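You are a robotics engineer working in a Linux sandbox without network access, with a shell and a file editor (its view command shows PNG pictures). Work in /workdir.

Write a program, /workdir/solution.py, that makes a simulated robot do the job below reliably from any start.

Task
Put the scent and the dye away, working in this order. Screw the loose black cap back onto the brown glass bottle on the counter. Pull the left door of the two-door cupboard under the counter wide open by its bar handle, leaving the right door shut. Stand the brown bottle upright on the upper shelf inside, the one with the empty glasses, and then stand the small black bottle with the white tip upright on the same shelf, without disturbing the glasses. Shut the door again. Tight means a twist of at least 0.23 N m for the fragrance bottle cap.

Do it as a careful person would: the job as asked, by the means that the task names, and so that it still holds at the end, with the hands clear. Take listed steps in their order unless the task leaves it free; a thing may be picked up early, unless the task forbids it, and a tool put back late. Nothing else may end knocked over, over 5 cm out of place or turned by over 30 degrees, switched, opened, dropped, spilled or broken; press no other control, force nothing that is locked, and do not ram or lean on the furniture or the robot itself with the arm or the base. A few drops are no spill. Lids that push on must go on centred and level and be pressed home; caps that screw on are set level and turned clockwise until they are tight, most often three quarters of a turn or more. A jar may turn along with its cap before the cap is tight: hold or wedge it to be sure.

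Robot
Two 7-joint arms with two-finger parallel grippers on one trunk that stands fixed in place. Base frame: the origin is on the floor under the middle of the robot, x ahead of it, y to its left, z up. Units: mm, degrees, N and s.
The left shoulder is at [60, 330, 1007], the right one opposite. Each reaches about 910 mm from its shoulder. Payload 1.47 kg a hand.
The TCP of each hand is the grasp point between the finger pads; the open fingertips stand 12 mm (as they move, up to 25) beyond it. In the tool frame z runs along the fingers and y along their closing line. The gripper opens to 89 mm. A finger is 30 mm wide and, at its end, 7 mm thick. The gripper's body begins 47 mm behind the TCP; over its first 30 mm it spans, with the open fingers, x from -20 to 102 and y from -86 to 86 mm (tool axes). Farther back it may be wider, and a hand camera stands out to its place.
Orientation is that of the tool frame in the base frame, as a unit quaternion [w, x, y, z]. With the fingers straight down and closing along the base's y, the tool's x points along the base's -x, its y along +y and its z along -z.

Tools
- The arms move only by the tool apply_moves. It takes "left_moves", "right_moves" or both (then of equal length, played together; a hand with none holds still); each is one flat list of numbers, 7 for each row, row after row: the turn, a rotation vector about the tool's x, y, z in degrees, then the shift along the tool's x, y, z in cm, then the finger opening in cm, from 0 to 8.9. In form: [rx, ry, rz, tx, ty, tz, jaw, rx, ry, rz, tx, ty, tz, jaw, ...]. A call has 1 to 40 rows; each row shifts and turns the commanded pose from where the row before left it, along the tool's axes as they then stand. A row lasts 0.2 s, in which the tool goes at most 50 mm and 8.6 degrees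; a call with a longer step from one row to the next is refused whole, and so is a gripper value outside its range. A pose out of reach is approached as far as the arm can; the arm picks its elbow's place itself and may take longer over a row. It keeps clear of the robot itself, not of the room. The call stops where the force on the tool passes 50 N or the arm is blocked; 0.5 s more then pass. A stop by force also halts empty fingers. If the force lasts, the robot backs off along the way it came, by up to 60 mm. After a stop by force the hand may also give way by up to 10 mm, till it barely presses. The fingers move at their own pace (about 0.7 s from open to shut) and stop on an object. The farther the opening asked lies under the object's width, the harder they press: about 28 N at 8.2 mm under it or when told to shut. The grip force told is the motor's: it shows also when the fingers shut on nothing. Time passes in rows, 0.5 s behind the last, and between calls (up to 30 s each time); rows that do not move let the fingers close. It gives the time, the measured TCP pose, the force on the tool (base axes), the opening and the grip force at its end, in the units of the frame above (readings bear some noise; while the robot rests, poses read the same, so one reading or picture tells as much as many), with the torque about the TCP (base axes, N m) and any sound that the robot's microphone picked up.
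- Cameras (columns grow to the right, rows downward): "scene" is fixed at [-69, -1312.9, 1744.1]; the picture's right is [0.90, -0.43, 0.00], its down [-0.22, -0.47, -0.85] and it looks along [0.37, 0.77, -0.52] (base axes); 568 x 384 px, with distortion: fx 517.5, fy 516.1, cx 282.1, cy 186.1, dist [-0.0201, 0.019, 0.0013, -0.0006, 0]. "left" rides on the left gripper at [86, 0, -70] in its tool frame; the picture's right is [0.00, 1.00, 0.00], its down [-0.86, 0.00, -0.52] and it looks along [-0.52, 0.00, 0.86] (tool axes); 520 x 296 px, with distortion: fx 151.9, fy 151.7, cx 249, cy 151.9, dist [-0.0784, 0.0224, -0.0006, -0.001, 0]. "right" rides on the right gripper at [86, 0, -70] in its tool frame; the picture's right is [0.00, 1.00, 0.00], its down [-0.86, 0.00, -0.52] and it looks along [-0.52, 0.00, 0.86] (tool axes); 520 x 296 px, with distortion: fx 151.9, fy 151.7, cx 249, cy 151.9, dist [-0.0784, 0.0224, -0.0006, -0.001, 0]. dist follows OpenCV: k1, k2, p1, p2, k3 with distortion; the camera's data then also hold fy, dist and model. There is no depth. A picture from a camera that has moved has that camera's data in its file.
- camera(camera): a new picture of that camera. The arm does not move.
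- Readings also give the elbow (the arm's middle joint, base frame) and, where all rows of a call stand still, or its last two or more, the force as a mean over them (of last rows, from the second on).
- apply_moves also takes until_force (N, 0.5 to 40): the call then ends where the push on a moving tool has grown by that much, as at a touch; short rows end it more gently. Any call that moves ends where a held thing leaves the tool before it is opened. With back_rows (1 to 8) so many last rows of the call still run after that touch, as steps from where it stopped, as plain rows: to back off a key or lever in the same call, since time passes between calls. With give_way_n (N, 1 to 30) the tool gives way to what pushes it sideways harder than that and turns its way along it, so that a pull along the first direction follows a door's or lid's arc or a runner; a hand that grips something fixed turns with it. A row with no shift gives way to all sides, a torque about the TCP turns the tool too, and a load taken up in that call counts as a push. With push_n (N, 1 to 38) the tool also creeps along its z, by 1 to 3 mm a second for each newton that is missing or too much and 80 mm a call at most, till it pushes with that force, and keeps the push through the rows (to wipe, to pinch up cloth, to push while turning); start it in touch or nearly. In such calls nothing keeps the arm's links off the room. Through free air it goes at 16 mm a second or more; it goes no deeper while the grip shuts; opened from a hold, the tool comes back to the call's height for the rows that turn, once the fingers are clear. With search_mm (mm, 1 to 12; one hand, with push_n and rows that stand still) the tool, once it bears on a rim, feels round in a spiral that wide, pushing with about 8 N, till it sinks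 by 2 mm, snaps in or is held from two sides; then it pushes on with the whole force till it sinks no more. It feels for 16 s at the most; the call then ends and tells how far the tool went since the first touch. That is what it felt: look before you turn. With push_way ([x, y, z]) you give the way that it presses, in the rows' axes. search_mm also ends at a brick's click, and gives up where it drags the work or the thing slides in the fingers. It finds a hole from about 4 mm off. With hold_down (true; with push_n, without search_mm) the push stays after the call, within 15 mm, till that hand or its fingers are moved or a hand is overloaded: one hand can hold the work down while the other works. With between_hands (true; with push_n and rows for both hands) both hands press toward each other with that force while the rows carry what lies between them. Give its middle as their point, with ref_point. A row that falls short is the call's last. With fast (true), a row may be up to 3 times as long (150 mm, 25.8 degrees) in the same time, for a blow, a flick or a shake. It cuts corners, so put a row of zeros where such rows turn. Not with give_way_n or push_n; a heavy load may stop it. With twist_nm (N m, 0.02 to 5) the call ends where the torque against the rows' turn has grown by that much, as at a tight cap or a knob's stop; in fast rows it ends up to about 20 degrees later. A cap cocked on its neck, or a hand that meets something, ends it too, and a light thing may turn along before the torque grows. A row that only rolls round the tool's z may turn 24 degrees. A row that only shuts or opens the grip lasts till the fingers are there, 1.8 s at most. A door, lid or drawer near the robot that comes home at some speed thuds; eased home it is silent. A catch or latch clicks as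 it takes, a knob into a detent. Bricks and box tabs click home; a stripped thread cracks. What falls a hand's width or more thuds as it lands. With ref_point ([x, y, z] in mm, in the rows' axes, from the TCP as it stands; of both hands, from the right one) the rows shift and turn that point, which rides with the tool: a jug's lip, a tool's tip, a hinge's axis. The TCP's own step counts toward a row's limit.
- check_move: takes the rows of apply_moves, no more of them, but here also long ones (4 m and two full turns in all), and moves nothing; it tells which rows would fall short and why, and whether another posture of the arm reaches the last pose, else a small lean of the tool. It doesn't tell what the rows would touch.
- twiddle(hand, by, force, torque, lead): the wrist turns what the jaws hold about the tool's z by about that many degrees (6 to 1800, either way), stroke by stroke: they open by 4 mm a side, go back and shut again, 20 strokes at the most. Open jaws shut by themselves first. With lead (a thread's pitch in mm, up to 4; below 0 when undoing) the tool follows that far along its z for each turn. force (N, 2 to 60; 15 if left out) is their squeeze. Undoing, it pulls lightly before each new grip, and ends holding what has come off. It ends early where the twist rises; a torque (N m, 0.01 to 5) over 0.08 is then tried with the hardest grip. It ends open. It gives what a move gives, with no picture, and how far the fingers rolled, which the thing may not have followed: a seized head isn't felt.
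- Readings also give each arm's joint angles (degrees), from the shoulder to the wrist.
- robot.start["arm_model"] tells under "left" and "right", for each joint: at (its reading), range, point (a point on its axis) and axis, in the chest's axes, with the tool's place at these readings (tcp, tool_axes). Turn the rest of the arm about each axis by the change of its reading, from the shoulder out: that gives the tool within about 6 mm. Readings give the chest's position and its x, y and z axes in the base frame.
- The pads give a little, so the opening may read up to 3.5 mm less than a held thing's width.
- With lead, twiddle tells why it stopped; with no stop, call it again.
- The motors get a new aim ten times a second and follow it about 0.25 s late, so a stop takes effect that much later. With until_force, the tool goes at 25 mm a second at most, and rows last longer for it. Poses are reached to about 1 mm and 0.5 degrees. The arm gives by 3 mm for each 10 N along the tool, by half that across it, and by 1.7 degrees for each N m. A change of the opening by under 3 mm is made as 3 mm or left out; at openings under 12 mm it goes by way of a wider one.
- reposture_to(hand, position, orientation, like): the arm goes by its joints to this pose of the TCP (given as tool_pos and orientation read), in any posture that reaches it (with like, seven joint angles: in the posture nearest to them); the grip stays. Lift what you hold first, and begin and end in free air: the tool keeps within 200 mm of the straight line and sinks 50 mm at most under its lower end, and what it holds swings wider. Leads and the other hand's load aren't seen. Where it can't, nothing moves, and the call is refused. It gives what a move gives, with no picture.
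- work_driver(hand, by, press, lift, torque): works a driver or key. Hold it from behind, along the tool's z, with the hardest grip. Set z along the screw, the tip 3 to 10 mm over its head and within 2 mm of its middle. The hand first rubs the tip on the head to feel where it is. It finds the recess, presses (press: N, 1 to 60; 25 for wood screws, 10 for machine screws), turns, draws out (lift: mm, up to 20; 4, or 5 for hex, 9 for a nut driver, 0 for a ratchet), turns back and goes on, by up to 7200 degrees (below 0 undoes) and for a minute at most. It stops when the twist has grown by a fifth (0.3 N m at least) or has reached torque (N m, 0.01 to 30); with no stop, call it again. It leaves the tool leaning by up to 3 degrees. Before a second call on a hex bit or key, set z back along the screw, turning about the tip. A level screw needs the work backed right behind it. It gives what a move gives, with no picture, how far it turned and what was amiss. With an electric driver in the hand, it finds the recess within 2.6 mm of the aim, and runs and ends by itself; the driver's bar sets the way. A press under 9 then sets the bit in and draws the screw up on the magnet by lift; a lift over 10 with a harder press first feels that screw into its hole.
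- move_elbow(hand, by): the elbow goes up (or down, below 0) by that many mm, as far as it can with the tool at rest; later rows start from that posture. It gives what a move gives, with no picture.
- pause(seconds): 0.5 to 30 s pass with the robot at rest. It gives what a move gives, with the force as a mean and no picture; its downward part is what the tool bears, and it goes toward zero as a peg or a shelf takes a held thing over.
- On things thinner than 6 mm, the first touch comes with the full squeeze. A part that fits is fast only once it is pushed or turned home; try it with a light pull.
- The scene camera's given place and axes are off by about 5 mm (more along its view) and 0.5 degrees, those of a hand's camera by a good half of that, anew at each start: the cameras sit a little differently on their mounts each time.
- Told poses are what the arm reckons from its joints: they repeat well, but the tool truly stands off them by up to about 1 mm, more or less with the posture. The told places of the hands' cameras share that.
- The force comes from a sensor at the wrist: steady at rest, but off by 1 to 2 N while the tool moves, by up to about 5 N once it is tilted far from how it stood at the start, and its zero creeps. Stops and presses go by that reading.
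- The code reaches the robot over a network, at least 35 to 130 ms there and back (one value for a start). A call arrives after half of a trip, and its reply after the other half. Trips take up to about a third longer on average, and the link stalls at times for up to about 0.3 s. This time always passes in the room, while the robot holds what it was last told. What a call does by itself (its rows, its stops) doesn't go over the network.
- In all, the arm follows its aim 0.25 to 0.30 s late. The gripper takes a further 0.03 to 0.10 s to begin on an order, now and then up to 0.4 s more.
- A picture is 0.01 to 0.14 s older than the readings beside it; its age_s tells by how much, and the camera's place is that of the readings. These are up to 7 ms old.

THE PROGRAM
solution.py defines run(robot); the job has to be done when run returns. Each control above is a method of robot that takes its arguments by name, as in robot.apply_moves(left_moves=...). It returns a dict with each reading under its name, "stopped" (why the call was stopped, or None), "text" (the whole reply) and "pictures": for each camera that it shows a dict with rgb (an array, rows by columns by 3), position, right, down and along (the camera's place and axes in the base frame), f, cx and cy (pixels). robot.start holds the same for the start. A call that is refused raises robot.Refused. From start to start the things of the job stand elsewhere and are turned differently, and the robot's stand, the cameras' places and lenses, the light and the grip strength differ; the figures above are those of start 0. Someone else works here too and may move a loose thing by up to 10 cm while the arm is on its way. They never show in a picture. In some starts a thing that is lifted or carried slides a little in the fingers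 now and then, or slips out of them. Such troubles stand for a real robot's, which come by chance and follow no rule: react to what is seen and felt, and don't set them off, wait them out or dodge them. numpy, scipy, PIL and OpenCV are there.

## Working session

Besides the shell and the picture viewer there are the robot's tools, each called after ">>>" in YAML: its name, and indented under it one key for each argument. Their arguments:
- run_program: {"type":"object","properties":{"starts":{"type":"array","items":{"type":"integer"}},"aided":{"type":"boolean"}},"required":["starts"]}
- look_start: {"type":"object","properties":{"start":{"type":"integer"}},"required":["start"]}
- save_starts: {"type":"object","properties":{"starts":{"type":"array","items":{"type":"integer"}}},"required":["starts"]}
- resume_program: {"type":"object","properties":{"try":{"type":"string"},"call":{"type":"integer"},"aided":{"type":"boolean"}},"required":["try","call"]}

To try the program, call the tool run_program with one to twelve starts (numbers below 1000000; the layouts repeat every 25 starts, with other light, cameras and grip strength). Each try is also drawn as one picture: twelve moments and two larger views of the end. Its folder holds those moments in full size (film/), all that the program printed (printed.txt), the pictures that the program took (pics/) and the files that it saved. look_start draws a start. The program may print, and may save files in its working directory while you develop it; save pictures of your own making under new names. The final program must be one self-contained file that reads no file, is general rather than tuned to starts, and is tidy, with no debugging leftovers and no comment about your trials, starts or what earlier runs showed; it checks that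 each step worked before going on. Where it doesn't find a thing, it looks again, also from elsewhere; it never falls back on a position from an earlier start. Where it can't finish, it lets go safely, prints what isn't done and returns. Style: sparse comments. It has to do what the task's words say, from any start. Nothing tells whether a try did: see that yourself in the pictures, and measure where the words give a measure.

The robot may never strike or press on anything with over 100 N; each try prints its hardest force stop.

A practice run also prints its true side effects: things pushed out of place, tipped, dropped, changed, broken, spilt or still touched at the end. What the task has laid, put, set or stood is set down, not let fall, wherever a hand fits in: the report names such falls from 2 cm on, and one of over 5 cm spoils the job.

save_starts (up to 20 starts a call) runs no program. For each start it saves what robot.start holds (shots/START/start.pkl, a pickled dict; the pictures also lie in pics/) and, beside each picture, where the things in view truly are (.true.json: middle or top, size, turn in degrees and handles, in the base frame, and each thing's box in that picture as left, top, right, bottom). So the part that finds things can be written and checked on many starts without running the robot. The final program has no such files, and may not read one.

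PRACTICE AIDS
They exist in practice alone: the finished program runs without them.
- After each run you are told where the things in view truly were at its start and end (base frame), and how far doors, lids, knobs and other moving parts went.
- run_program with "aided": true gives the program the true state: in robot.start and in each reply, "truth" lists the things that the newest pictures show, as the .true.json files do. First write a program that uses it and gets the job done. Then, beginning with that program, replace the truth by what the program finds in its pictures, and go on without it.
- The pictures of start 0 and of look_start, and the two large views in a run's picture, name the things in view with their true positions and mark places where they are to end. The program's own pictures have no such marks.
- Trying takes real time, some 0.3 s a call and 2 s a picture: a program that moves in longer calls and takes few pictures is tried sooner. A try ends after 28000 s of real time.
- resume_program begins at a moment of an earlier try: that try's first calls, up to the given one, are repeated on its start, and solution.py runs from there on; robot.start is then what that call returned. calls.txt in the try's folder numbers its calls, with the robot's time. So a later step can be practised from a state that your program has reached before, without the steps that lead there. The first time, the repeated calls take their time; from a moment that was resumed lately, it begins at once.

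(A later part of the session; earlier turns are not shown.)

```bash
cd /workdir; cat dev/src/a_model.py dev/src/b_plan.py
```

```text
"""Cap the scent bottle, open the cupboard, shelve scent and dye, shut the door (mm, degrees, N)."""
from collections import namedtuple

import cv2
import numpy as np
from scipy import ndimage, optimize
from scipy.sparse.csgraph import dijkstra
from scipy.spatial.transform import Rotation

HANDS = ('left', 'right')
UP = np.array([0., 0., 1.])

# Furniture measures. Cupboard frame: origin under the left door's hinge, u inward, v to the left.
TOP, SHELF, DECK = 910., 520., 740.
TOP_U, TOP_V, TOP_THICK = (-40., 588.), (-790., 510.), 40.
DOOR_WIDTH, DOOR_THICK = 385., 19.
BAR_U, BAR_V, RIGHT_BAR_V, BAR_Z = -38., -349., -422., (660., 832.)
DECK_X, DECK_Y = (-130., 161.), (-455., 455.)

# Radius and height of the things and of their parts, and the balls (height, radius) that stand for them when held.
SIZE = {'bottle': (23.5, 104.), 'dye': (14., 95.), 'cap': (14., 18.)}
BULK = {'bottle': [(23.5, 70), (14, 104)], 'dye': [(14, 63), (10, 92)], 'cap': [(14, 18)]}
BALLS = {'bottle': [(28, 25), (55, 25), (88, 17)], 'dye': [(18, 15), (40, 15), (62, 15), (84, 12)], 'cap': [(12, 9)]}

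# Arm hull as capsules: link, both ends from the shoulder with all joints at zero, radius.
HULL = [(0, (0, 0, -240), (0, 0, 0), 52), (0, (0, 50, 0), (0, 50, 0), 52),
        (1, (0, 80, 0), (0, 80, 125), 50), (1, (0, 40, 125), (0, 0, 125), 52), (1, (0, 0, 165), (0, 0, 200), 50),
        (2, (25, 20, 245), (52, 28, 293), 50), (2, (52, -15, 293), (52, -15, 293), 48),
        (3, (52, -62, 293), (-25, -60, 395), 46), (3, (-25, 0, 380), (-25, 0, 480), 47),
        (4, (-25, 0, 520), (-25, -55, 600), 42), (4, (-25, -52, 635), (-25, -52, 635), 41),
        (5, (-25, 0, 635), (-25, 32, 635), 42), (5, (-63, 22, 637), (-101, 0, 635), 44),
        (5, (-101, 0, 668), (-101, 0, 700), 42), (6, (-101, 0, 735), (-101, 0, 735), 44)]
PALM = [(0, y, -118, 37) for y in (-20, 20)] + [(0, y, -88, 32) for y in (-24, 0, 24)] + \
       [(x, y, -59, 13) for x in (-10, 10) for y in (-36, -12, 12, 36)] + \
       [(-42, y, z, 16) for y in (-8, 8) for z in (-113, -90)] + [(92, 0, -78, 19), (68, 0, -98, 10), (50, 0, -111, 10)]
ARM_MARGIN, PALM_MARGIN, TIGHTEST_ELBOW = 10., 3., 166.


class Trouble(Exception):
    """A step did not work out."""


def rot_z(angle):
    a = np.radians(np.asarray(angle, float))
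    c, s, o = np.cos(a), np.sin(a), np.zeros_like(a)
    return np.stack([c, -s, o, s, c, o, o, o, o + 1], -1).reshape(a.shape + (3, 3))


def aim(yaw, pitch, roll=0.):
    """Tool axes pointing along yaw, pitch below level; the camera is on top at roll 0."""
    c, s = np.cos(np.radians(pitch)), np.sin(np.radians(pitch))
    return rot_z(yaw) @ np.array([[s, 0, c], [0, -1, 0], [c, 0, -s]]) @ rot_z(roll)


def bearing(v):
    return np.degrees(np.arctan2(v[1], v[0]))


def turn_between(R0, R1):
    """Rotation vectors (base axes, radians) that take R0 to R1."""
    E = R1 @ np.swapaxes(R0, -1, -2)
    v = np.stack([E[..., 2, 1] - E[..., 1, 2], E[..., 0, 2] - E[..., 2, 0], E[..., 1, 0] - E[..., 0, 1]], -1) / 2
    s = np.linalg.norm(v, axis=-1, keepdims=True)
    return v * np.arctan2(s, (np.trace(E, axis1=-2, axis2=-1)[..., None] - 1) / 2) / np.maximum(s, 1e-12)


def between(a, b, n):
    """n poses from just after pose a up to pose b."""
    w = Rotation.from_matrix(b[1] @ a[1].T).as_rotvec()
    return [(a[0] + (b[0] - a[0]) * f, Rotation.from_rotvec(w * f).as_matrix() @ a[1]) for f in np.arange(1, n + 1) / n]


def spaced(poses, step, turn):
    """Poses along the given ones, from after the first on, with steps no longer than given."""
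    out = []
    for a, b in zip(poses, poses[1:]):
        out += between(a, b, int(span(a, b, step, turn)) + 1)
    return out


def span(a, b, step, turn):
    return max(np.linalg.norm(b[0] - a[0]) / step, np.degrees(Rotation.from_matrix(b[1] @ a[1].T).magnitude()) / turn)


def thinned(poses):
    """The poses after the first, without those that one row can skip."""
    out = poses[:1]
    for pose, after in zip(poses[1:], poses[2:]):
        if span(out[-1], after, 45, 7) >= 1:
            out.append(pose)
    return out[1:] + poses[-1:]


def tip_reach(jaw):
    """How far the fingertips stand beyond the TCP."""
    return np.sqrt(55. ** 2 - ((jaw - 18) / 2) ** 2) - 30


def finger_balls(jaw):
    tip, half = tip_reach(jaw), jaw / 2
    side = [(x, half + dy, tip - dz, 7) for x in (-8, 8) for dy, dz in ((3, 7), (4, 19), (6, 31))]
    side += [(0, half + 13, tip - 46, 13), (0, half + 28, tip - 62, 13), (0, half / 2 + 36, -74, 12)]
    return np.array(side + [(x, -y, z, r) for x, y, z, r in side])


def block(centre, yaw, half, z, radius=0., handle=False):
    """An upright box with rounded sides. The fingers may touch a handle."""
    return centre[0], centre[1], np.cos(np.radians(yaw)), np.sin(np.radians(yaw)), *half, *z, radius, handle


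def post(foot, radius, height):
    return block(foot, 0, (0, 0), (foot[2], foot[2] + height), radius)


def distance_to(X, blocks):
    x, y, z = np.ascontiguousarray(np.moveaxis(X, -1, 0), np.float32)
    best = np.full(x.shape, 1e8, np.float32)
    for cx, cy, c, s, hx, hy, z0, z1, radius, _ in np.array(blocks, np.float32):
        dx, dy = x - cx, y - cy
        a, b = np.maximum(np.abs(dx * c + dy * s) - hx, 0), np.maximum(np.abs(dy * c - dx * s) - hy, 0)
        flat = np.maximum(np.sqrt(a * a + b * b) - radius, 0)
        best = np.minimum(best, flat ** 2 + np.maximum(np.maximum(z0 - z, z - z1), 0) ** 2)
    return np.sqrt(best)


class Cupboard:
    """The counter with its cupboard, placed by the left door's hinge and its inward direction."""

    def __init__(self, x, y, yaw):
        self.hinge, self.yaw = np.array([x, y, 0.]), yaw

    def at(self, u, v, z, door=0.):
        return self.hinge + np.stack(np.broadcast_arrays(u, v, z), -1) @ rot_z(self.yaw - door).T

    def local(self, p):
        return (p - self.hinge) @ rot_z(self.yaw)

    def bears(self, p, margin):
        u, v, _ = self.local(p)
        return TOP_U[0] + margin < u < TOP_U[1] - margin and TOP_V[0] + margin < v < TOP_V[1] - margin

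    def box(self, u, v, z, door=0., handle=False):
        return block(self.at(np.mean(u), np.mean(v), 0, door), self.yaw - door,
                     (np.ptp(u) / 2, np.ptp(v) / 2), z, 0., handle)

    def door_blocks(self, door, touch=()):
        return [self.box((0, DOOR_THICK), (-DOOR_WIDTH, 0), (150, 868), door, 'door' in touch),
                self.box((BAR_U - 6, 0), (BAR_V - 6, BAR_V + 6), BAR_Z, door, 'bar' in touch)]

    def blocks(self):
        """All that stands fixed: furniture, glasses, walls and the robot's platform."""
        return [self.box(TOP_U, TOP_V, (TOP - TOP_THICK - 2, TOP)),
                self.box((DOOR_THICK, 590), (-20, 515), (0, 870)), self.box((-44, 20), (50, 515), (0, 830)),
                self.box((0, 590), (-785, -DOOR_WIDTH), (0, 870)),
                self.box((BAR_U - 6, 0), (RIGHT_BAR_V - 6, RIGHT_BAR_V + 6), BAR_Z),
                self.box((30, 590), (-400, 0), (0, SHELF)), self.box((20, 590), (-400, 0), (848, 870)),
                self.box((215, 590), (-400, 0), (SHELF, SHELF + 100)),
                self.box((590, 900), (-2000, 900), (0, 2500)), self.box((-2000, 900), (515, 900), (0, 2500)),
                self.box((330, 590), TOP_V, (1230, 1650)), self.box((-2000, 900), (-2000, -1100), (0, 1050)),
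                block((np.mean(DECK_X), 0), 0, (np.ptp(DECK_X) / 2, DECK_Y[1]), (665, DECK + 5), 8),
                post((0, 0, 0), 110, 700), post((-100, 0, DECK), 45, 1000)]

    def widest(self, gap):
        """How far the door opens before it comes within gap of the robot's platform."""
        for door in np.arange(0, 94.1, .25):
            edge = self.at(np.array([0, DOOR_THICK, BAR_U - 6]), np.array([-DOOR_WIDTH, -DOOR_WIDTH, BAR_V]), 0, door)
            if ((edge[:, 0] < DECK_X[1] + gap) & (np.abs(edge[:, 1]) < DECK_Y[1] + gap)).any():
                break
        return door


class Arm:
    """Batch kinematics (joints in radians) and hull of one arm."""

    def __init__(self, model, chest):
        P, A = np.array(model['point'], float), np.array(model['axis'], float)
        A /= np.linalg.norm(A, axis=1)[:, None]
        tcp, T = np.array(model['tcp'], float), np.array(model['tool_axes'], float).T
        for i in range(7):
            R = Rotation.from_rotvec(-np.radians(model['at'][i]) * A[i]).as_matrix()
            P[i + 1:], A[i + 1:] = (P[i + 1:] - P[i]) @ R.T + P[i], A[i + 1:] @ R.T
            tcp, T = R @ (tcp - P[i]) + P[i], R @ T
        self.points, self.axes = np.vstack([P, tcp]) + chest, A
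        self.tool = Rotation.from_matrix(T).as_matrix()
        self.skew = np.array([np.cross(np.eye(3), a) for a in A])
        self.low, self.high = np.radians(np.array(model['range']).T)
        self.high[3] = np.radians(TIGHTEST_ELBOW)
        self.shoulder = self.points[0]
        self.hull = [[] for _ in range(7)]
        for link, a, b, r in HULL:
            for x in np.linspace(a, b, int(np.ceil(np.linalg.norm(np.subtract(a, b)) / r)) + 1):
                self.hull[link].append([*(x + self.shoulder - self.points[link]), r + ARM_MARGIN])

    def frames(self, q):
        q = np.atleast_2d(q)
        o, R = np.empty((len(q), 8, 3)), np.empty((len(q), 8, 3, 3))
        M, x = np.eye(3), self.shoulder
        for i, K in enumerate(self.skew):
            a = q[:, i, None, None]
            M = M @ (np.eye(3) + np.sin(a) * K + (1 - np.cos(a)) * (K @ K))
            o[:, i], R[:, i] = x, M
            x = x + M @ (self.points[i + 1] - self.points[i])
        o[:, 7], R[:, 7] = x, M @ self.tool
        return o, R

    def poses(self, q):
        o, R = self.frames(q)
        return o[:, 7], R[:, 7]

    def jacobian(self, q):
        o, R = self.frames(q)
        w = np.einsum('nijk,ik->nij', R[:, :7], self.axes)
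        return o[:, 7], R[:, 7], np.concatenate([np.cross(w, o[:, 7:] - o[:, :7]) / 300, w], 2)

    def solve(self, q, p, R, rounds, damping=1e-4):
        """Least joint motion to the poses, as the arm itself moves; gives joints and the miss in mm."""
        q = np.atleast_2d(q)
        for i in range(rounds + 1):
            x, M, J = self.jacobian(q)
            miss = np.concatenate([(p - x) / 300, turn_between(M, R)], 1)
            if i == rounds or np.abs(miss).max() < 2e-4:
                return q, np.linalg.norm(miss, axis=1) * 300
            d = (J @ np.linalg.solve(np.swapaxes(J, 1, 2) @ J + damping * np.eye(6), miss[..., None]))[..., 0]
            q = np.clip(q + d / np.maximum(1, np.abs(d).max(1, keepdims=True) / .6), self.low, self.high)

    def agility(self, q):
        J = self.jacobian(q)[2]
        return np.sqrt(np.abs(np.linalg.eigvalsh(np.swapaxes(J, 1, 2) @ J)[:, 0]))

    def slack(self, q):
        return np.degrees(np.minimum(q - self.low, self.high - q).min(-1))


class Space:
    """One arm with its jaw opening and load among blocks and the other arm's balls."""

    def __init__(self, arm, jaw, blocks, other=None, load=None):
        self.arm, self.other, self.load = arm, other, load
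        self.fixed, self.handles = [b for b in blocks if not b[-1]], [b for b in blocks if b[-1]]
        fingers = finger_balls(jaw)
        self.hand = np.vstack([np.array(PALM) + (0, 0, 0, PALM_MARGIN), fingers] + ([load.balls()] if load else []))
        self.parts = [np.array(h) for h in arm.hull] + [self.hand]
        self.link = np.concatenate([[i] * len(part) for i, part in enumerate(self.parts)])
        self.radius = np.concatenate([part[:, 3] for part in self.parts])
        self.first_palm = len(self.link) - len(self.hand)
        self.first_finger = self.first_palm + len(PALM)

    def centres(self, q):
        o, R = self.arm.frames(q)
        return np.concatenate([o[:, i, None] + part[:, :3] @ np.swapaxes(R[:, i], 1, 2)
                               for i, part in enumerate(self.parts)], 1)

    def balls(self, q):
        return np.c_[self.centres(q)[0], self.radius]

    def outer_gaps(self, X, first):
        """Gaps of the balls from number first on, with centres X, to all that is not this arm."""
        d = distance_to(X, self.fixed)
        if self.handles:
            n = self.first_finger - first
            d[:, :n] = np.minimum(d[:, :n], distance_to(X[:, :n], self.handles))
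        if self.other is not None:
            B = self.other.astype(np.float32)
            flat = X.reshape(-1, 3).astype(np.float32)
            near = ((flat > (B[:, :3] - B[:, 3:]).min(0) - 130) & (flat < (B[:, :3] + B[:, 3:]).max(0) + 130)).all(1)
            x = flat[near]
            square = (x * x).sum(1)[:, None] - 2 * x @ B[:, :3].T + (B[:, :3] ** 2).sum(1)
            apart = np.full(len(flat), 1e3, np.float32)
            apart[near] = (np.sqrt(np.abs(square)) - B[:, 3]).min(1)
            d = np.minimum(d, apart.reshape(d.shape))
        return d - self.radius[first:]

    def hand_gap(self, p, R):
        return self.outer_gaps(p[:, None] + self.hand[:, :3] @ np.swapaxes(R, 1, 2), self.first_palm).min(1)

    def gaps(self, q):
        """Smallest gap of links, palm and fingers with load, for each posture."""
        X = self.centres(q)
        first = np.argmax(self.link == 1)
        d = self.outer_gaps(X[:, first:], first)
        out = np.minimum.reduceat(d, [0, self.first_palm - first, self.first_finger - first], 1)
        X = X.astype(np.float32)
        pairs = [(self.link == link, link - 3, ARM_MARGIN) for link in range(4, 8)] + [(self.link >= 5, 0, -2 * ARM_MARGIN)]
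        for a, below, spare in pairs:
            b = self.link <= below
            A, B = X[:, a], X[:, b]
            square = (A * A).sum(2)[:, :, None] - 2 * A @ np.swapaxes(B, 1, 2) + (B * B).sum(2)[:, None]
            own = (np.sqrt(np.abs(square)) - self.radius[a, None] - self.radius[b]).min((1, 2))
            out[:, 0] = np.minimum(out[:, 0], own + spare)
        return out


class Load:
    """A held thing: its foot and its up direction in the tool's axes, now and as it was gripped."""

    def __init__(self, name, foot, up):
        self.name, self.foot, self.up = name, foot, up
        self.gripped, self.seen_off = (foot, up), np.zeros(3)

    def balls(self):
        return np.array([[*(self.foot + self.up * z), r] for z, r in BALLS[self.name]])

    def lean(self, R):
        return np.degrees(np.arccos(np.clip((R @ self.up)[..., 2], -1, 1)))

    def levelled(self, R, share=1.):
        """The tool's axes R, turned to hold the thing upright."""
        axis = np.cross(R @ self.up, UP)
        axis *= (share * np.radians(self.lean(R)) / np.maximum(np.linalg.norm(axis, axis=-1), 1e-9))[..., None]
        return Rotation.from_rotvec(axis).as_matrix() @ R

    def slid(self, slips):
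        """Feet and up directions after slips: the top goes down, toward the hand and across, and tilts with that."""
        down, back, across, tilt = slips.T[..., None]
        foot, up = self.gripped
        toward, angle = np.cross((0, 1, 0), up), np.radians(back + tilt)
        ups = np.cos(angle) * up + np.sin(angle) * toward
        return foot + (80 - down) * up + back * toward + across * (0, 1, 0) - 80 * ups, ups


RNG = np.random.default_rng(1)
SEED_RANGE = np.radians([[-110, -60, -110, 30, -170, -80, -160], [110, 90, 110, 160, 170, 140, 160]])
JOINT_WEIGHT = np.array([1.5, 1.5, 1.2, 1.2, .8, .8, .5])
HOVER, CARRY, ARCHES = TOP + 165, 24., (0, TOP + 220, TOP + 450)


def hardship(arm, q, gaps):
    """Penalty terms per posture for nearness to things, to joint limits and to singularities."""
    return np.c_[np.exp(-gaps / (25, 15, 12)) * (1.5, 1, 1), np.exp(-arm.slack(q) / 12), 2 * np.exp(-arm.agility(q) / .05)]


def drive(spaces, P, R, q):
    """Take each posture along its tool path; gives the numbers, joints and hardship of those that stay clear."""
    arm = spaces[0].arm
    rows, Q, worst = np.arange(len(q)), q[:, None], np.zeros((len(q), 5))
    for t, space in enumerate(spaces):
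        q, miss = arm.solve(Q[:, -1], P[rows, t], R[rows, t], 5)
        gaps = space.gaps(q)
        ok = (miss < 1) & (arm.slack(q) > 3) & (np.abs(q - Q[:, -1]).max(1) < .7) & (gaps.min(1) > 0)
        worst = np.maximum(worst, hardship(arm, q, gaps))
        rows, Q, worst = rows[ok], np.concatenate([Q, q[:, None]], 1)[ok], worst[ok]
        if not len(rows):
            break
    return rows, Q[:, 1:], worst.sum(1)


def stacked(paths):
    return np.array([[p for p, _ in path] for path in paths]), np.array([[R for _, R in path] for path in paths])


def leads(p0, R0, p1, R1, height):
    """Tool paths from the poses p0, R0 to the poses p1, R1 that arch toward the height and are steep at the lower end."""
    f, p0, p1 = np.linspace(0, 1, 19)[1:, None], p0[:, None], p1[:, None]
    share = f + f * (1 - f) * np.clip((p0 - p1)[..., 2:] / 300, -1, 1) * (height > 0)
    share = share * share * (3 - 2 * share)
    arch = 3 * f * (1 - f) * ((1 - f) * np.maximum(height - p0[..., 2:], 0) + f * np.maximum(height - p1[..., 2:], 0))
    turns = Rotation.from_matrix(R1 @ np.swapaxes(R0, 1, 2)).as_rotvec()[:, None] * share
    return (p0 + (p1 - p0) * np.where(UP, f * f * (3 - 2 * f), share) + arch * UP,
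            Rotation.from_rotvec(turns.reshape(-1, 3)).as_matrix().reshape(len(p1), -1, 3, 3) @ R0[:, None])


def onward_cost(spaces, paths, q, travel):
    """For each posture, the hardship of lifting off, going to its path and along it, if no other posture is needed."""
    (p0, R0), (P, R) = travel.arm.poses(q), stacked(paths)
    X, M = leads(p0 + CARRY * UP, R0, P[:, 0], R[:, 0], ARCHES[1])
    rows, _, costs = drive([travel] * X.shape[1] + spaces, np.hstack([X, P]), np.hstack([M, R]), q)
    cost = np.full(len(q), np.inf)
    cost[rows] = costs
    return cost


def options(spaces, paths, extra, near, travel, tries=2400, keep=240):
    """Rank ways to run one of the tool paths (lists of poses, one space for each pose) from the posture near.

    Gives (cost, path number, joints along it, tool poses that lead there or None), cheapest first."""
    arm = spaces[0].arm
    P, R = stacked(paths)
    extra = np.broadcast_to(extra, len(paths))
    alive = np.flatnonzero(np.linalg.norm(P - 247 * R[..., 2] - arm.shoulder, axis=2).max(1) < 725)
    for t, space in enumerate(spaces):
        if len(alive):
            alive = alive[space.hand_gap(P[alive, t], R[alive, t]) > 0]
    if not len(alive):
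        return []
    found = []

    def effort(q):
        return .15 * np.linalg.norm((q - near) * JOINT_WEIGHT, axis=-1)

    def add(q, which, surcharge, lead):
        rows, Q, cost = drive(spaces, P[which], R[which], q)
        found.extend((c + effort(way[0]) + extra[which[i]] + surcharge[i], which[i], way, lead(i))
                     for c, i, way in zip(cost, rows, Q))

    which = np.resize(RNG.permutation(alive), min(tries, 60 * len(alive)))
    q, miss = arm.solve(RNG.uniform(*SEED_RANGE, (len(which), 7)), P[which, 0], R[which, 0], 18, 1e-3)
    ok = (miss < 3) & (arm.slack(q) > 3)
    q, which = q[ok], which[ok]
    if len(q):
        gaps = spaces[0].gaps(q)
        guess = hardship(arm, q, gaps).sum(1) + effort(q) + extra[which] + RNG.uniform(0, .7, len(q))
        order = [i for i in np.argsort(guess) if gaps[i].min() > 0]
        for first in range(0, len(order), keep):
            part = order[first:first + keep]
            add(q[part], which[part], np.full(len(part), 3. if travel.load else 1.), lambda i: None)
            if len(found) > keep // 3:
                break

    promise = extra + 20 + RNG.uniform(0, .5, len(paths))
    for cost, i, _, _ in found:
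        promise[i] = min(promise[i], cost)
    which = alive[np.argsort(promise[alive])[:keep // 2]]
    for number, height in enumerate(ARCHES):
        X, M = leads(*arm.poses(near), P[which, 0], R[which, 0], height)
        rows, Q, cost = drive([travel] * X.shape[1], X, M, np.tile(near, (len(which), 1)))
        if len(rows):
            add(Q[:, -1], which[rows], .3 * cost + .1 * number, lambda i: list(zip(X[rows[i]], M[rows[i]])))
            which = np.delete(which, rows[cost < 1.5])
        if not len(which):
            break
    return sorted(found, key=lambda option: option[0])


def rehearse(space, q, poses):
    """The joints with which the arm runs along the poses from the posture q, or None if it would not stay clear."""
    arm, path = space.arm, [q]
    for p, R in spaced([[part[0] for part in arm.poses(q)]] + list(poses), 20, 6):
        q, miss = arm.solve(path[-1], p, R, 4)
        if miss[0] > 2:
            return None
        path.append(q[0])
    gaps = space.gaps(np.array(path))
    return path if (gaps > np.minimum(gaps[0] - 2, 0)).all() else None


def line(q0, q1, step=.05):
    return np.linspace(q0, q1, int(np.linalg.norm((q1 - q0) * JOINT_WEIGHT) / step) + 2)


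def route(space, q0, q1, lean=28.):
    """A clear joint path from q0 to q1 that keeps a load upright, or None (two random trees, then short cuts)."""
    arm, load = space.arm, space.load
    ends = np.array([q0, q1])
    end_gaps = space.gaps(ends)
    if load:
        lean = max(lean, load.lean(arm.poses(ends)[1]).max() + 3)

    def apart(a, b):
        return np.linalg.norm((a[:, None] - b) * JOINT_WEIGHT, axis=2)

    def clear(q):
        need = np.minimum(wanted, (np.minimum(end_gaps, wanted) - 2 + 40 * apart(q, ends)[..., None]).min(1))
        ok = (space.gaps(q) > need).all(1) & (arm.slack(q) > min(2, arm.slack(ends).min() - .5))
        return ok & (load.lean(arm.poses(q)[1]) < lean) if load else ok

    def levelled(q):
        p, R = arm.poses(q)
        return arm.solve(q, p, load.levelled(R), 4, 1e-2)[0]

    def grown(tree, goals):
        nearest = apart(goals, tree[0]).argmin(1)
        way = goals - tree[0][nearest]
        way *= .06 / np.maximum(np.linalg.norm(way * JOINT_WEIGHT, axis=1, keepdims=True), .36)
        steps = tree[0][nearest, None] + way[:, None] * np.arange(1, 7)[:, None]
        free = np.cumprod(clear(steps.reshape(-1, 7)).reshape(-1, 6), 1).sum(1)
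        return np.vstack([tree[0], steps[free > 1, free[free > 1] - 1]]), np.r_[tree[1], nearest[free > 1]]

    def branch(tree, i):
        return [tree[0][i]] + (branch(tree, tree[1][i]) if i else [])

    def shortened(path):
        for _ in range(60):
            i, j = np.sort(RNG.choice(len(path), 2, replace=False))
            cut = line(path[i], path[j])
            if len(cut) < j - i and clear(cut).all():
                path = np.vstack([path[:i], cut, path[j + 1:]])
        return path

    for wanted, rounds in ((22, 14), (10, 30)):
        trees, tried = [(ends[:1], [0]), (ends[1:], [0])], set()
        for _ in range(rounds):
            distance = apart(trees[0][0], trees[1][0])
            pairs = [(i, distance[i].argmin()) for i in np.argsort(distance.min(1))]
            for i, j in [pair for pair in pairs if pair not in tried][:3]:
                tried.add((i, j))
                if clear(line(trees[0][0][i], trees[1][0][j])).all():
                    stops = branch(trees[0], i)[::-1] + branch(trees[1], j)
                    return shortened(np.vstack([q0] + [line(a, b)[1:] for a, b in zip(stops, stops[1:])]))
            nodes = np.vstack([tree[0] for tree in trees])
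            goals = nodes[RNG.integers(len(nodes), size=30)] + RNG.normal(0, .5, (30, 7)) * RNG.uniform(.2, 1.3, (30, 1))
            trees = [grown(tree, levelled(goals) if load else goals) for tree in trees]
    return None
```

```bash
cd /workdir; cat dev/src/c_body.py dev/src/d_sight.py
```

```text
class Body:
    """The robot's two arms: readings, moves and pictures."""

    def __init__(self, robot):
        self.robot, self.now = robot, robot.start
        chest = np.array(self.now['chest position'], float)
        self.arms = {hand: Arm(self.now['arm_model'][hand], chest) for hand in HANDS}
        self.jaw = {hand: min(self.width(hand), 89.) for hand in HANDS}

    def call(self, tool, **arguments):
        try:
            self.now = getattr(self.robot, tool)(**arguments)
        except self.robot.Refused as refusal:
            raise Trouble(f'{tool} was refused ({refusal})')
        return self.now['stopped']

    def pose(self, hand):
        w, x, y, z = self.now[hand + '_orientation']
        return np.array(self.now[hand + '_tool_pos'], float), Rotation.from_quat([x, y, z, w]).as_matrix()

    def joints(self, hand):
        return np.radians(self.now[hand + '_joint angles'])

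    def force(self, hand):
        return np.array(self.now[hand + '_force'], float)

    def torque(self, hand):
        return np.array(self.now[hand + '_wrist_torque'], float)

    def width(self, hand):
        return self.now[hand + '_gripper_width']

    def reached(self, hand, place, within=5.):
        return np.linalg.norm(self.pose(hand)[0] - place) < within

    def rows(self, hand, rows, **feel):
        """Play rows of turn (degrees) and shift (mm) in the tool's axes; gives why it stopped, if it did."""
        rows = np.array(rows, float)
        rows = np.c_[rows[:, :3], rows[:, 3:] / 10, np.full(len(rows), self.jaw[hand] / 10)]
        for first in range(0, len(rows), 40):
            if self.call('apply_moves', **{hand + '_moves': rows[first:first + 40].ravel().tolist()}, **feel):
                break
        return self.now['stopped']

    def move(self, hand, poses, step=30., turn=7., aimed=None, **feel):
        """Go along the poses; aimed is the pose last asked for, where a force holds the tool off it."""
        way = [aimed or self.pose(hand)]
        way += spaced(way + list(poses), step, turn)
        return self.rows(hand, [[*Rotation.from_matrix(R0.T @ R1).as_rotvec(degrees=True), *(R0.T @ (p1 - p0))]
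                                for (p0, R0), (p1, R1) in zip(way, way[1:])], **feel)

    def shift(self, hand, by, step=30., **feel):
        p, R = self.pose(hand)
        return self.move(hand, [(p + by, R)], step, **feel)

    def grip(self, hand, jaw):
        self.jaw[hand] = float(np.clip(jaw, 0, 89))
        self.rows(hand, np.zeros((1, 6)))
        return self.width(hand)

    def rest(self, seconds=.5):
        self.call('pause', seconds=seconds)

    def follow(self, hand, path, space):
        """Take the arm along a joint path, by rows where its posture stays near, else by its joints; False if it strays."""
        arm = self.arms[hand]
        P, R = arm.poses(path)
        needed = np.minimum(space.gaps(path), 20) - 6
        at = 0
        while at < len(path) - 1 or np.abs(self.joints(hand) - path[-1]).max() > np.radians(4):
            q, ahead = self.joints(hand), []
            for i in range(at + 1, len(path)):
                q, miss = arm.solve(q, P[i], R[i], 3)
                if miss[0] > 1 or np.abs(q - path[i]).max() > np.radians(9) or arm.agility(q)[0] < .04:
                    break
                ahead.append(q[0])
            count = np.argmin(np.r_[(space.gaps(np.array(ahead)) > needed[at + 1:][:len(ahead)]).all(1), 0]) if ahead else 0
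            if count > 2 or 0 < count == len(path) - 1 - at:
                stopped = self.move(hand, zip(P[at + 1:at + 1 + count], R[at + 1:]), 45, 8)
                at += count
            else:
                last = at == len(path) - 1
                near = np.abs(path[at + 1:] - self.joints(hand)).max(1) < np.radians(13)
                at = min(at + max(np.argmin(np.r_[near, 0]), 1), len(path) - 1)
                x, y, z, w = Rotation.from_matrix(R[at]).as_quat()
                try:
                    stopped = self.call('reposture_to', hand=hand, position=P[at].tolist(), orientation=[w, x, y, z],
                                        like=np.degrees(path[at]).tolist())
                except Trouble:
                    return False
                if last and not stopped:
                    break
            if stopped:
                raise Trouble(f'the {hand} arm was stopped ({stopped})')
            if np.abs(self.joints(hand) - path[at]).max() > np.radians(20) or not self.reached(hand, P[at], 15):
                return False
        return True


# Looks of the things from the foot up: height, radius, and how the part below counts as dark low, dark high, white.
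PROFILE = {'bottle': [(0, 22, 0, 0, 0), (9, 23, 1, 0, 0), (50, 23, .25, 0, 0), (62, 23, .3, 1, 0), (80, 10, .3, 1, 0),
                      (94, 10, 0, .7, 0), (95, 13, 0, 0, 0), (106, 13, 0, 0, 0)],
           'dye': [(0, 13.5, 0, 0, 0), (17, 14, 1, 0, 0), (43, 14, .06, .06, 0), (63, 14, 0, 1, 0), (64, 11, 0, 1, 0),
                   (82, 10, 0, 0, 1), (95, 2, 0, 0, 1)],
           'cap': [(0, 14, 0, 0, 0), (17, 14, 1, 1, 0)]}
SHAPE = {'open bottle': [(0, 22.5), (66, 23.3), (81, 10.8), (100, 10.8), (100.1, 9)],
         'bottle': [(0, 22.5), (66, 23.3), (81, 10.8), (87, 10.8), (87.1, 14), (105, 13.9)],
         'dye': [(0, 13.3), (60.5, 13.8), (63, 11.1), (77.5, 11), (89, 3.7), (96, 2.5)],
         'cap': [(0, 14), (18, 14)]}
CHANCE_FIT = {'bottle': .15, 'dye': .22, 'cap': .47}
CLEAR_OUTLINE = .22
DEEPEST = 390.  # no hand reaches farther in over the counter
CIRCLE = rot_z(np.arange(0, 360, 15))[:, :, 0]


def ramp(x, zero, one):
    return np.clip((x - zero) / (one - zero), 0, 1)


def peak_of(score):
    """Row and column of the highest value, to a fraction of a cell."""
    at = np.array(np.unravel_index(np.argmax(score), score.shape))
    fine = at.astype(float)
    for axis, step in enumerate(np.eye(score.ndim, dtype=int)):
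        if 0 < at[axis] < score.shape[axis] - 1:
            a, b, c = (score[tuple(at + k * step)] for k in (-1, 0, 1))
            fine[axis] += (c - a) / (2 * (2 * b - a - c) + 1e-9)
    return fine


def outline(shape, feet, ups, eye):
    """Both ends of short strokes along the rims and sides of a round thing at each pose, and which the eye sees."""
    z, r = np.array(SHAPE[shape], np.float32).T
    high = ((eye - feet) * ups).sum(1, keepdims=True)
    out = eye - feet - high * ups
    far = np.linalg.norm(out, axis=1, keepdims=True) + 1e-3
    axes = np.stack([out / far, np.cross(ups, out / far), ups], 1).astype(np.float32)
    turn = np.linspace(0, 2 * np.pi, 25)
    lines = [(radius * np.cos(turn), radius * np.sin(turn), height + 0 * far) for height, radius in zip(z, r)]
    for z0, z1, r0, r1 in zip(z, z[1:], r, r[1:]):
        f = np.linspace(0, 1, int((z1 - z0) / 5) + 1)
        cos = (r0 + (r1 - r0) / (z1 - z0) * (high - z0)) / far
        cos[np.abs(cos) >= 1] = np.nan
        radius = r0 + f * (r1 - r0)
        lines += [(radius * cos, radius * side * np.sqrt(1 - cos ** 2), z0 + f * (z1 - z0)) for side in (-1, 1)]
    lines = [np.stack(np.broadcast_arrays(*line), -1).astype(np.float32) for line in lines]
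    a, b = (np.concatenate([line[:, part] for line in lines], 1) for part in (slice(-1), slice(1, None)))
    seen, a, b = np.isfinite(a[..., 0]), np.nan_to_num(a), np.nan_to_num(b)
    way = np.c_[far, 0 * far, high][:, None].astype(np.float32) - (a + b) / 2
    way /= np.linalg.norm(way, axis=2, keepdims=True)
    for step in (2, 6, 15, 30, 55):
        x = (a + b) / 2 + step * way
        seen &= np.hypot(x[..., 0], x[..., 1]) > np.interp(x[..., 2], z, r, 0, 0) - .35
    return feet[:, None] + a @ axes, feet[:, None] + b @ axes, seen


class View:
    """A picture with its camera; `free` marks the pixels that the robot (given as balls) leaves free."""

    def __init__(self, data, balls):
        self.rgb = np.asarray(data['rgb'], np.float32)
        self.at = np.array(data['position'], float)
        self.axes = np.array([data['right'], data['down'], data['along']], float)
        self.lens = np.array([[data['f'], 0, data['cx']], [0, data.get('fy', data['f']), data['cy']], [0, 0, 1.]])
        self.warp = np.array(data.get('dist', np.zeros(5)), float)
        self.size = self.rgb.shape[1::-1]
        w, h = self.size[0] // 2, self.size[1] // 2
        self.sight = self.rays(np.stack(np.meshgrid(np.arange(w), np.arange(h)), -1) * 2 + .5).astype(np.float32)
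        free = np.ones((h, w), np.uint8)
        for *centre, r in balls:
            to = np.array(centre) - self.at
            r += 2.5 + .008 * np.linalg.norm(to)
            if to @ to > (r + 25) ** 2:
                free[self.sight @ to.astype(np.float32) > np.sqrt(to @ to - r * r)] = 0
        self.free = self.enlarged(cv2.morphologyEx(free, cv2.MORPH_OPEN, np.ones((5, 5), np.uint8)))

    def enlarged(self, half):
        return cv2.resize(half.astype(np.float32), self.size, interpolation=cv2.INTER_NEAREST)

    def rays(self, pixels):
        flat = cv2.undistortPointsIter(np.reshape(pixels, (-1, 1, 2)).astype(float), self.lens, self.warp, None, None,
                                       (3, 20, 1e-6))[:, 0]
        way = np.c_[flat, np.ones(len(flat))] @ self.axes
        return (way / np.linalg.norm(way, axis=1)[:, None]).reshape(np.shape(pixels)[:-1] + (3,))

    def on_plane(self, rays, z):
        return self.at + rays * ((z - self.at[2]) / np.minimum(rays[..., 2:], -1e-3))

    def project(self, X):
        c = (X - self.at) @ self.axes.T
        x, y = (np.clip(c[..., i] / np.maximum(c[..., 2], 1e-3), -2.6, 2.6) for i in (0, 1))
        k1, k2, p1, p2, k3 = self.warp
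        r = x * x + y * y
        g = np.maximum(1 + r * (k1 + r * (k2 + r * k3)), .7)
        bent = np.stack([x * g + 2 * p1 * x * y + p2 * (r + 2 * x * x), y * g + p1 * (r + 2 * y * y) + 2 * p2 * x * y], -1)
        return bent * self.lens.diagonal()[:2] + self.lens[:2, 2]

    def sample(self, image, X):
        """The image's values at the points X (rows by columns by 3); zero outside the picture."""
        return cv2.remap(image, self.project(X).astype(np.float32), None, cv2.INTER_LINEAR)

    def warmth(self):
        """About 1 on wood and 0 on grey or white, whatever the colour of the light."""
        red, _, blue = np.moveaxis(cv2.GaussianBlur(self.rgb, (0, 0), .8), 2, 0)
        lit = (self.free > 0) & (red > np.percentile(red, 40)) & (red < 250)
        warm = red - blue * np.percentile(red[lit] / (blue[lit] + 1), 12)
        return warm / max(np.percentile(warm[lit], 92), 8)

    def region(self, cupboard, z, u, v):
        """Free pixels that look at a level rectangle of the cupboard's frame."""
        p = cupboard.local(self.on_plane(self.sight, z))
        return self.free * self.enlarged((p[..., 0] > u[0]) & (p[..., 0] < u[1]) & (p[..., 1] > v[0]) & (p[..., 1] < v[1])) > 0

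    def shades(self, ground):
        """How brown, how black, how much darker and how white each pixel is, against the ground pixels' colour."""
        ratio = self.rgb / np.maximum(np.median(self.rgb[ground], 0), 1)
        glare = cv2.medianBlur(np.where(ground, np.clip(ratio[..., 1], 1, 2.5) * 100, 100).astype(np.uint8), 31) / np.float32(100)
        red, green, blue = np.moveaxis(ratio, 2, 0) / glare
        reddish = ramp((red - green) / (red + green + .15), .06, .2)
        brown = ramp(green, .7, .4) * (.25 + .75 * reddish)
        white = ramp(blue / (red + .01), 1.02, 1.12) * ramp(green, .5, .7)
        return brown, ramp(green, .66, .4) * (1 - reddish), ramp(green, .8, .45), white

    def drawn(self, name, foot):
        """The thing's picture in four layers (dark low, dark high, white, all) and the corner of this cut-out."""
        rings = self.project(np.array([foot + z * UP + r * CIRCLE for z, r, *_ in PROFILE[name]]))
        corner = np.floor(rings.min((0, 1))).astype(int) - 8
        w, h = np.minimum(np.ceil(rings.max((0, 1))).astype(int) + 9 - corner, 400)
        layers = np.zeros((3 * h, 3 * w, 4), np.float32)
        for a, b, (_, _, *shade) in zip(rings, rings[1:], PROFILE[name][1:]):
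            outline = cv2.convexHull(np.round((np.vstack([a, b]) - corner) * 3 + 1).astype(np.int32))
            cv2.fillConvexPoly(layers, outline, (*shade, 1))
        return cv2.split(cv2.resize(layers, (w, h), interpolation=cv2.INTER_AREA)), corner

    def hiding(self, name, foot):
        """The pixels that a thing takes up."""
        layers, corner = self.drawn(name, foot)
        return cv2.dilate(cv2.warpAffine(layers[3], np.c_[np.eye(2), corner], self.size), np.ones((3, 3))) > .2

    def match(self, name, foot, dark, dim, white, free):
        """Fit a thing that stands about at foot to the shades; gives how well it fits (0 to 1) and its foot."""
        middle = SIZE[name][1] * .4 * UP
        for spread in (1., .3, .1):
            if np.linalg.norm(foot + middle - self.at) < 60 or not self.shows(foot + middle):
                return 0., foot
            (low, high, tip, inside), corner = self.drawn(name, foot)
            rim = int(np.clip(np.sqrt(inside.sum()) / 6, 4 if name == 'cap' else 3, 6))
            light = tip + cv2.dilate(inside, cv2.getStructuringElement(cv2.MORPH_ELLIPSE, (2 * rim + 1,) * 2)) - inside
            play = int(spread * max(inside.shape) / 2) + 2

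            def mean(image, part):
                cut = cv2.warpAffine(image, np.c_[np.eye(2), play - corner], np.add(part.shape[::-1], 2 * play))
                return cv2.matchTemplate(cut, part / (part.sum() + 1e-3), cv2.TM_CCORR)

            parts = [(dark, low), (dark, high), (white, tip)]
            weights = [min(part.sum() / inside.sum(), .15) for _, part in parts]
            score = np.prod([(np.abs(mean(shade * free, part)) / np.maximum(mean(free, part), .8)) ** (weight / sum(weights))
                             for (shade, part), weight in zip(parts, weights) if weight], 0)
            score -= mean(dim * free, light) + np.maximum(.75 - mean(free, light), 0)
            pixel = self.project(foot + middle) + peak_of(score)[::-1] - play
            foot = self.on_plane(self.rays(pixel), foot[2] + middle[2]) - middle
        return float(score.max()), foot

    def edges(self, blur):
        """The direction of the brightness slope as a doubled angle, about 1 long on a clear edge."""
        light = np.log(cv2.GaussianBlur(self.rgb, (0, 0), blur) + 25)
        dx, dy = (cv2.Sobel(light, -1, *order) / 8 for order in ((1, 0), (0, 1)))
        field = np.stack([(dx * dx - dy * dy).sum(2), (2 * dx * dy).sum(2)], -1)
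        return field / (np.linalg.norm(field, axis=2, keepdims=True) + (.1 / blur) ** 2)

    def fit_outline(self, shape, poses, low, high, count):
        """The numbers between low and high for which poses (feet, ups) lays an outline best on edges; and how well."""
        x = RNG.uniform(low, high, (count, len(low)))
        spread = .6 * np.subtract(high, low) / count ** (1 / 3)
        for blur, keep in ((2.2, 60), (1.5, 30), (1., 15), (.7, 10), (.7, 0)):
            a, b, seen = outline(shape, *poses(x), self.at)
            edge = self.sample(self.edges(blur), (a + b) / 2)
            dx, dy = np.moveaxis(self.project(b) - self.project(a), -1, 0)
            length = np.hypot(dx, dy) + 1e-6
            along = (((dy * dy - dx * dx) * edge[..., 0] - 2 * dx * dy * edge[..., 1]) / length * seen).sum(1)
            whole = (length * seen).sum(1) + 1e-3
            order = np.argsort(-along / whole ** .3)
            best, share = x[order[0]], along[order[0]] / whole[order[0]]
            x = x[order[:keep]]
            x = np.vstack([x, np.clip(RNG.normal(np.repeat(x, 10, 0), spread), low, high)])
            spread *= .6
        return best, share

    def find_upright(self, shape, foot, play):
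        """How far off the foot a thing is seen to stand, within play, and how clearly."""
        return self.fit_outline(shape, lambda x: (foot + x, UP + 0 * x), -np.array(play), play, 700)

    def find_lying(self, name, shape, place, play):
        """The middle and the up direction of a thing that lies within play of the place, and how clearly it is seen."""
        radius, height = SIZE[name]

        def poses(x):
            ups = rot_z(x[:, 2])[..., 0]
            return place + x * (1, 1, 0) + radius * UP - height / 2 * ups, ups

        best, share = self.fit_outline(shape, poses, (-play, -play, -200), (play, play, 200), 2500)
        (foot,), (up,) = poses(best[None])
        return foot + height / 2 * up, up, share

    def shows(self, points):
        pixels = self.project(points)
        return bool((pixels > 0).all() and (pixels < self.size).all())

    def sightings(self, names, cupboard, expected=()):
        """For each of the things, the places on the counter where this view shows it, as (fit, foot)."""
        ground = self.region(cupboard, TOP, TOP_U, TOP_V)
        if ground.sum() < 1500:
            return {name: [] for name in names}
        brown, black, dim, white = self.shades(ground)
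        found, free = {}, self.free
        for name in (name for name in PROFILE if name in names):
            dark = brown if name == 'bottle' else black
            _, _, stats, centres = cv2.connectedComponentsWithStats(((dark * free > .5) & ground).astype(np.uint8))
            blobs = [i for i in 1 + np.argsort(-stats[1:, 4])[:12] if stats[i, 4] > 4]
            lift = SIZE[name][1] * .35
            feet = [self.on_plane(self.rays(centres[i]), TOP + lift) - lift * UP for i in blobs]
            fits = []
            for foot in feet + ([expected[name]] if name in expected else []):
                fit, foot = self.match(name, foot, dark, dim if name == 'cap' else (dim + dark) / 2, white, free)
                fit += .17 * (name in expected and np.linalg.norm(foot - expected[name]) < 25)
                if fit > CHANCE_FIT[name] and cupboard.bears(foot, 0) and cupboard.local(foot)[0] < DEEPEST:
                    fits.append((fit, foot))
            found[name] = sorted(fits, key=lambda f: -f[0])
            if fits and found[name][0][0] > CHANCE_FIT[name] + .14:
                free = free * ~self.hiding(name, found[name][0][1])
        return found


def find_cupboard(views):
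    """Lay the counter top over the wood seen in the views, then fit its edges; None if it is not there."""
    warmth = [view.warmth() for view in views]
    cells = np.arange(-1800, 1801, 15.)
    grid = np.stack([*np.meshgrid(cells, cells, indexing='ij'), np.full((len(cells),) * 2, TOP - 5)], -1)
    seen = [view.sample(view.free, grid) for view in views]
    wood = sum((ramp(view.sample(warm, grid), .35, .7) - .5) * free for view, warm, free in zip(views, warmth, seen))
    wood = wood / np.maximum(sum(seen), 1)
    box = np.array([np.ptp(TOP_V), np.ptp(TOP_U)]) // 30 * 2 + 1
    best = (0,)
    for yaw in range(-88, 89, 2):
        turned = cv2.warpAffine(wood, cv2.getRotationMatrix2D(((len(cells) - 1) / 2,) * 2, -yaw, 1), wood.shape)
        inner, outer = (cv2.boxFilter(turned, -1, tuple(map(int, box + k)), normalize=False, borderType=0) for k in (0, 12))
        score = np.where(cells[:, None] > 0, 2 * inner - outer, 0)
        i, j = np.unravel_index(np.argmax(score), score.shape)
        best = max(best, (score[i, j], yaw, cells[i], cells[j]))
    if best[0] < .12 * box.prod():
        return None
    pose = np.array([*(rot_z(best[1]) @ (best[2] - np.mean(TOP_U), best[3] - np.mean(TOP_V), 0))[:2], best[1]])
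    for play in (130, 60, 45):
        points, outward, trust = map(np.concatenate, zip(*(
            counter_edge(view, warm, Cupboard(*pose), play) for view, warm in zip(views, warmth))))
        if len(points) < 15:
            return None
        edge = np.where(outward > 0, (TOP_U[1], TOP_V[1], 0), (TOP_U[0], TOP_V[0], 0))

        def misses(x):
            return np.r_[((Cupboard(*x).local(points) - edge) * outward).sum(1) * trust, (x - pose) / 200]

        pose = optimize.least_squares(misses, pose, loss='soft_l1' if play > 100 else 'cauchy', x_scale=(1, 1, .1)).x
    return Cupboard(*pose)


def counter_edge(view, warmth, cupboard, play):
    """Points where the wood ends, with the outward way (cupboard frame) of their side and the trust in them."""
    found = []
    across = np.linspace(-play, play, 101)
    for axis, side in ((0, 0), (1, 0), (1, 1), (0, 1)):
        limits, out = (TOP_U, TOP_V), np.eye(3)[axis] * (2 * side - 1)
        along = np.arange(limits[1 - axis][0] + 20, 170 if axis and side else limits[1 - axis][1] - 40, 12 if axis else 20)
        faces = side == 0 and cupboard.local(view.at)[axis] < limits[axis][0]
        P = np.outer(along, np.eye(3)[1 - axis]) + np.eye(3)[axis] * limits[axis][side] + UP * (TOP - TOP_THICK * faces)
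        X = cupboard.at(*np.moveaxis(P[:, None] + across[:, None] * out, -1, 0))
        level = view.sample(warmth, X)
        if side:  # the walls shade the wood beside them
            light = view.sample(view.rgb[..., 0], X) + 1
            level *= np.median(light[:, :20], 1, keepdims=True) / light
        for x, w, free in zip(X, level, view.sample(view.free, X).min(1)):
            inner, outer = np.median(w[:20]), np.median(w[-20:])
            if free > .99 and inner - outer > .3:
                point = x[np.argmax(np.cumsum(w - (inner + outer) / 2))] + (x[1] - x[0]) / 2
                way = point - view.at
                slant = abs(way[2]) / np.hypot(way[2], way @ rot_z(cupboard.yaw) @ out)
                found.append((point, out, slant / (2 + .007 * np.linalg.norm(way))))
    return [np.reshape([f[i] for f in found], shape) for i, shape in enumerate(((-1, 3), (-1, 3), (-1,)))]


def find_things(views, cupboard, names):
    """The feet of those things on the counter that the views agree on."""
    sightings = [view.sightings(names, cupboard) for view in views]
    things = {}
    for name in names:
        best = .08
        for _, foot in (sighting for seen in sightings for sighting in seen[name]):
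            support, feet = 0., []
            for view, seen in zip(views, sightings):
                near = [(fit, other) for fit, other in seen[name] if np.linalg.norm(other - foot) < 45]
                if near:
                    support += near[0][0] - CHANCE_FIT[name]
                    feet.append((near[0][1], near[0][0] / np.linalg.norm(foot - view.at) ** 2))
                elif view.sample(view.free, foot + 10 * UP + 25 * CIRCLE[None]).min() > .5:
                    support -= .12
            if support > best:
                best, things[name] = support, np.average([f for f, _ in feet], 0, [w for _, w in feet])
    return things


def find_clutter(views, cupboard, things):
    """Blocks for all else on the counter: the space through which no view sees bare wood."""
    u, v, levels = np.arange(0, 540, 10.), np.arange(-760, 470, 10.), (8, 35, 65, 100, 160)
    bare, taken = np.zeros((2, len(levels) - 1, len(u), len(v)), bool)
    for view in views:
        ground = view.region(cupboard, TOP, TOP_U, TOP_V)
        if ground.sum() < 1500:
            continue
        light = cv2.GaussianBlur(view.rgb[..., 0], (0, 0), .8) + 1
        tint = view.warmth() / light
        around = cv2.medianBlur(np.where(ground, light - 1, np.median(light[ground])).astype(np.uint8), 61)
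        odd = (tint < .72 * np.median(tint[ground])) | (light < .8 * around)
        mine = sum((view.hiding(name, foot) for name, foot in things.items() if view.shows(foot)), np.zeros(odd.shape))
        free = view.free * (cv2.dilate(mine, np.ones((11, 11))) == 0)
        for i, z in enumerate(levels[:-1]):
            X = cupboard.at(u[:, None], v, TOP + z)
            bare[i] |= view.sample(view.free * ~odd, X) > .9
            taken[i] |= view.sample(free * odd, X) > .5
    solid = taken & ~bare
    count, labels = cv2.connectedComponents(cv2.morphologyEx(solid[0].astype(np.uint8), cv2.MORPH_OPEN, np.ones((3, 3))))
    blocks = []
    for cells in (labels == k for k in range(1, count)):
        i, j = np.nonzero(cells)
        centre, size, yaw = cv2.minAreaRect(np.c_[u[i], v[j]].astype(np.float32))
        top = levels[np.argmin([(level & cells).sum() > .15 * len(i) for level in solid] + [False])]
        blocks.append(block(cupboard.at(*centre, 0), cupboard.yaw + yaw, np.array(size) / 2, (TOP, TOP + top), 15))
    return blocks


def upright_lines(view, feet, z, offsets):
    """Brightness beside upright lines, by line, piece of height and offset across the view; and which pieces show."""
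    to = feet[:, :2] - view.at[:2]
    across = np.c_[to[:, 1], -to[:, 0], np.zeros(len(to))] / np.linalg.norm(to, axis=1)[:, None]
    X = feet[:, None, None] + np.linspace(*z, 24)[:, None, None] * UP + np.array(offsets)[:, None] * across[:, None, None]
    X = X.reshape(len(feet), -1, 3)
    light, free = (view.sample(image, X).reshape(len(feet), 4, 6, -1) for image in (np.log(view.rgb.mean(2) + 10), view.free))
    return light.mean(2), free.min((2, 3)) > .9


def bar_fit(view, feet):
    """How clearly both sides of an upright bar handle show at each of the feet."""
    light, shown = upright_lines(view, feet, (BAR_Z[0] + 6, BAR_Z[1] - 6), (-7.6, -4.4, 4.4, 7.6))
    sides = (np.minimum(np.abs(light[..., 1::2] - light[..., ::2]), .4) * shown[..., None]).sum(1)
    return np.sqrt(sides.prod(1)) / np.maximum(shown.sum(1), 2)


def find_handles(view, cupboard):
    """The cupboard moved sideways till both bars and the gap between the shut doors lie as seen, or None."""
    shifts = np.arange(-80, 80, .5)
    left, right, gap = (cupboard.at(u, v + shifts, 0) for u, v in ((BAR_U, BAR_V), (BAR_U, RIGHT_BAR_V), (0, -DOOR_WIDTH)))
    light, shown = upright_lines(view, gap, (560, 850), (-4, 0, 4))
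    crack = (np.clip(light[..., ::2].min(2) - light[..., 1], 0, .3) * shown).sum(1) / np.maximum(shown.sum(1), 2)
    score = sum(ndimage.gaussian_filter1d(part, 3) for part in (bar_fit(view, left), bar_fit(view, right), crack))
    if score.max() < .15:
        return None
    return Cupboard(*cupboard.at(0, shifts[np.argmax(score)], 0)[:2], cupboard.yaw)
```

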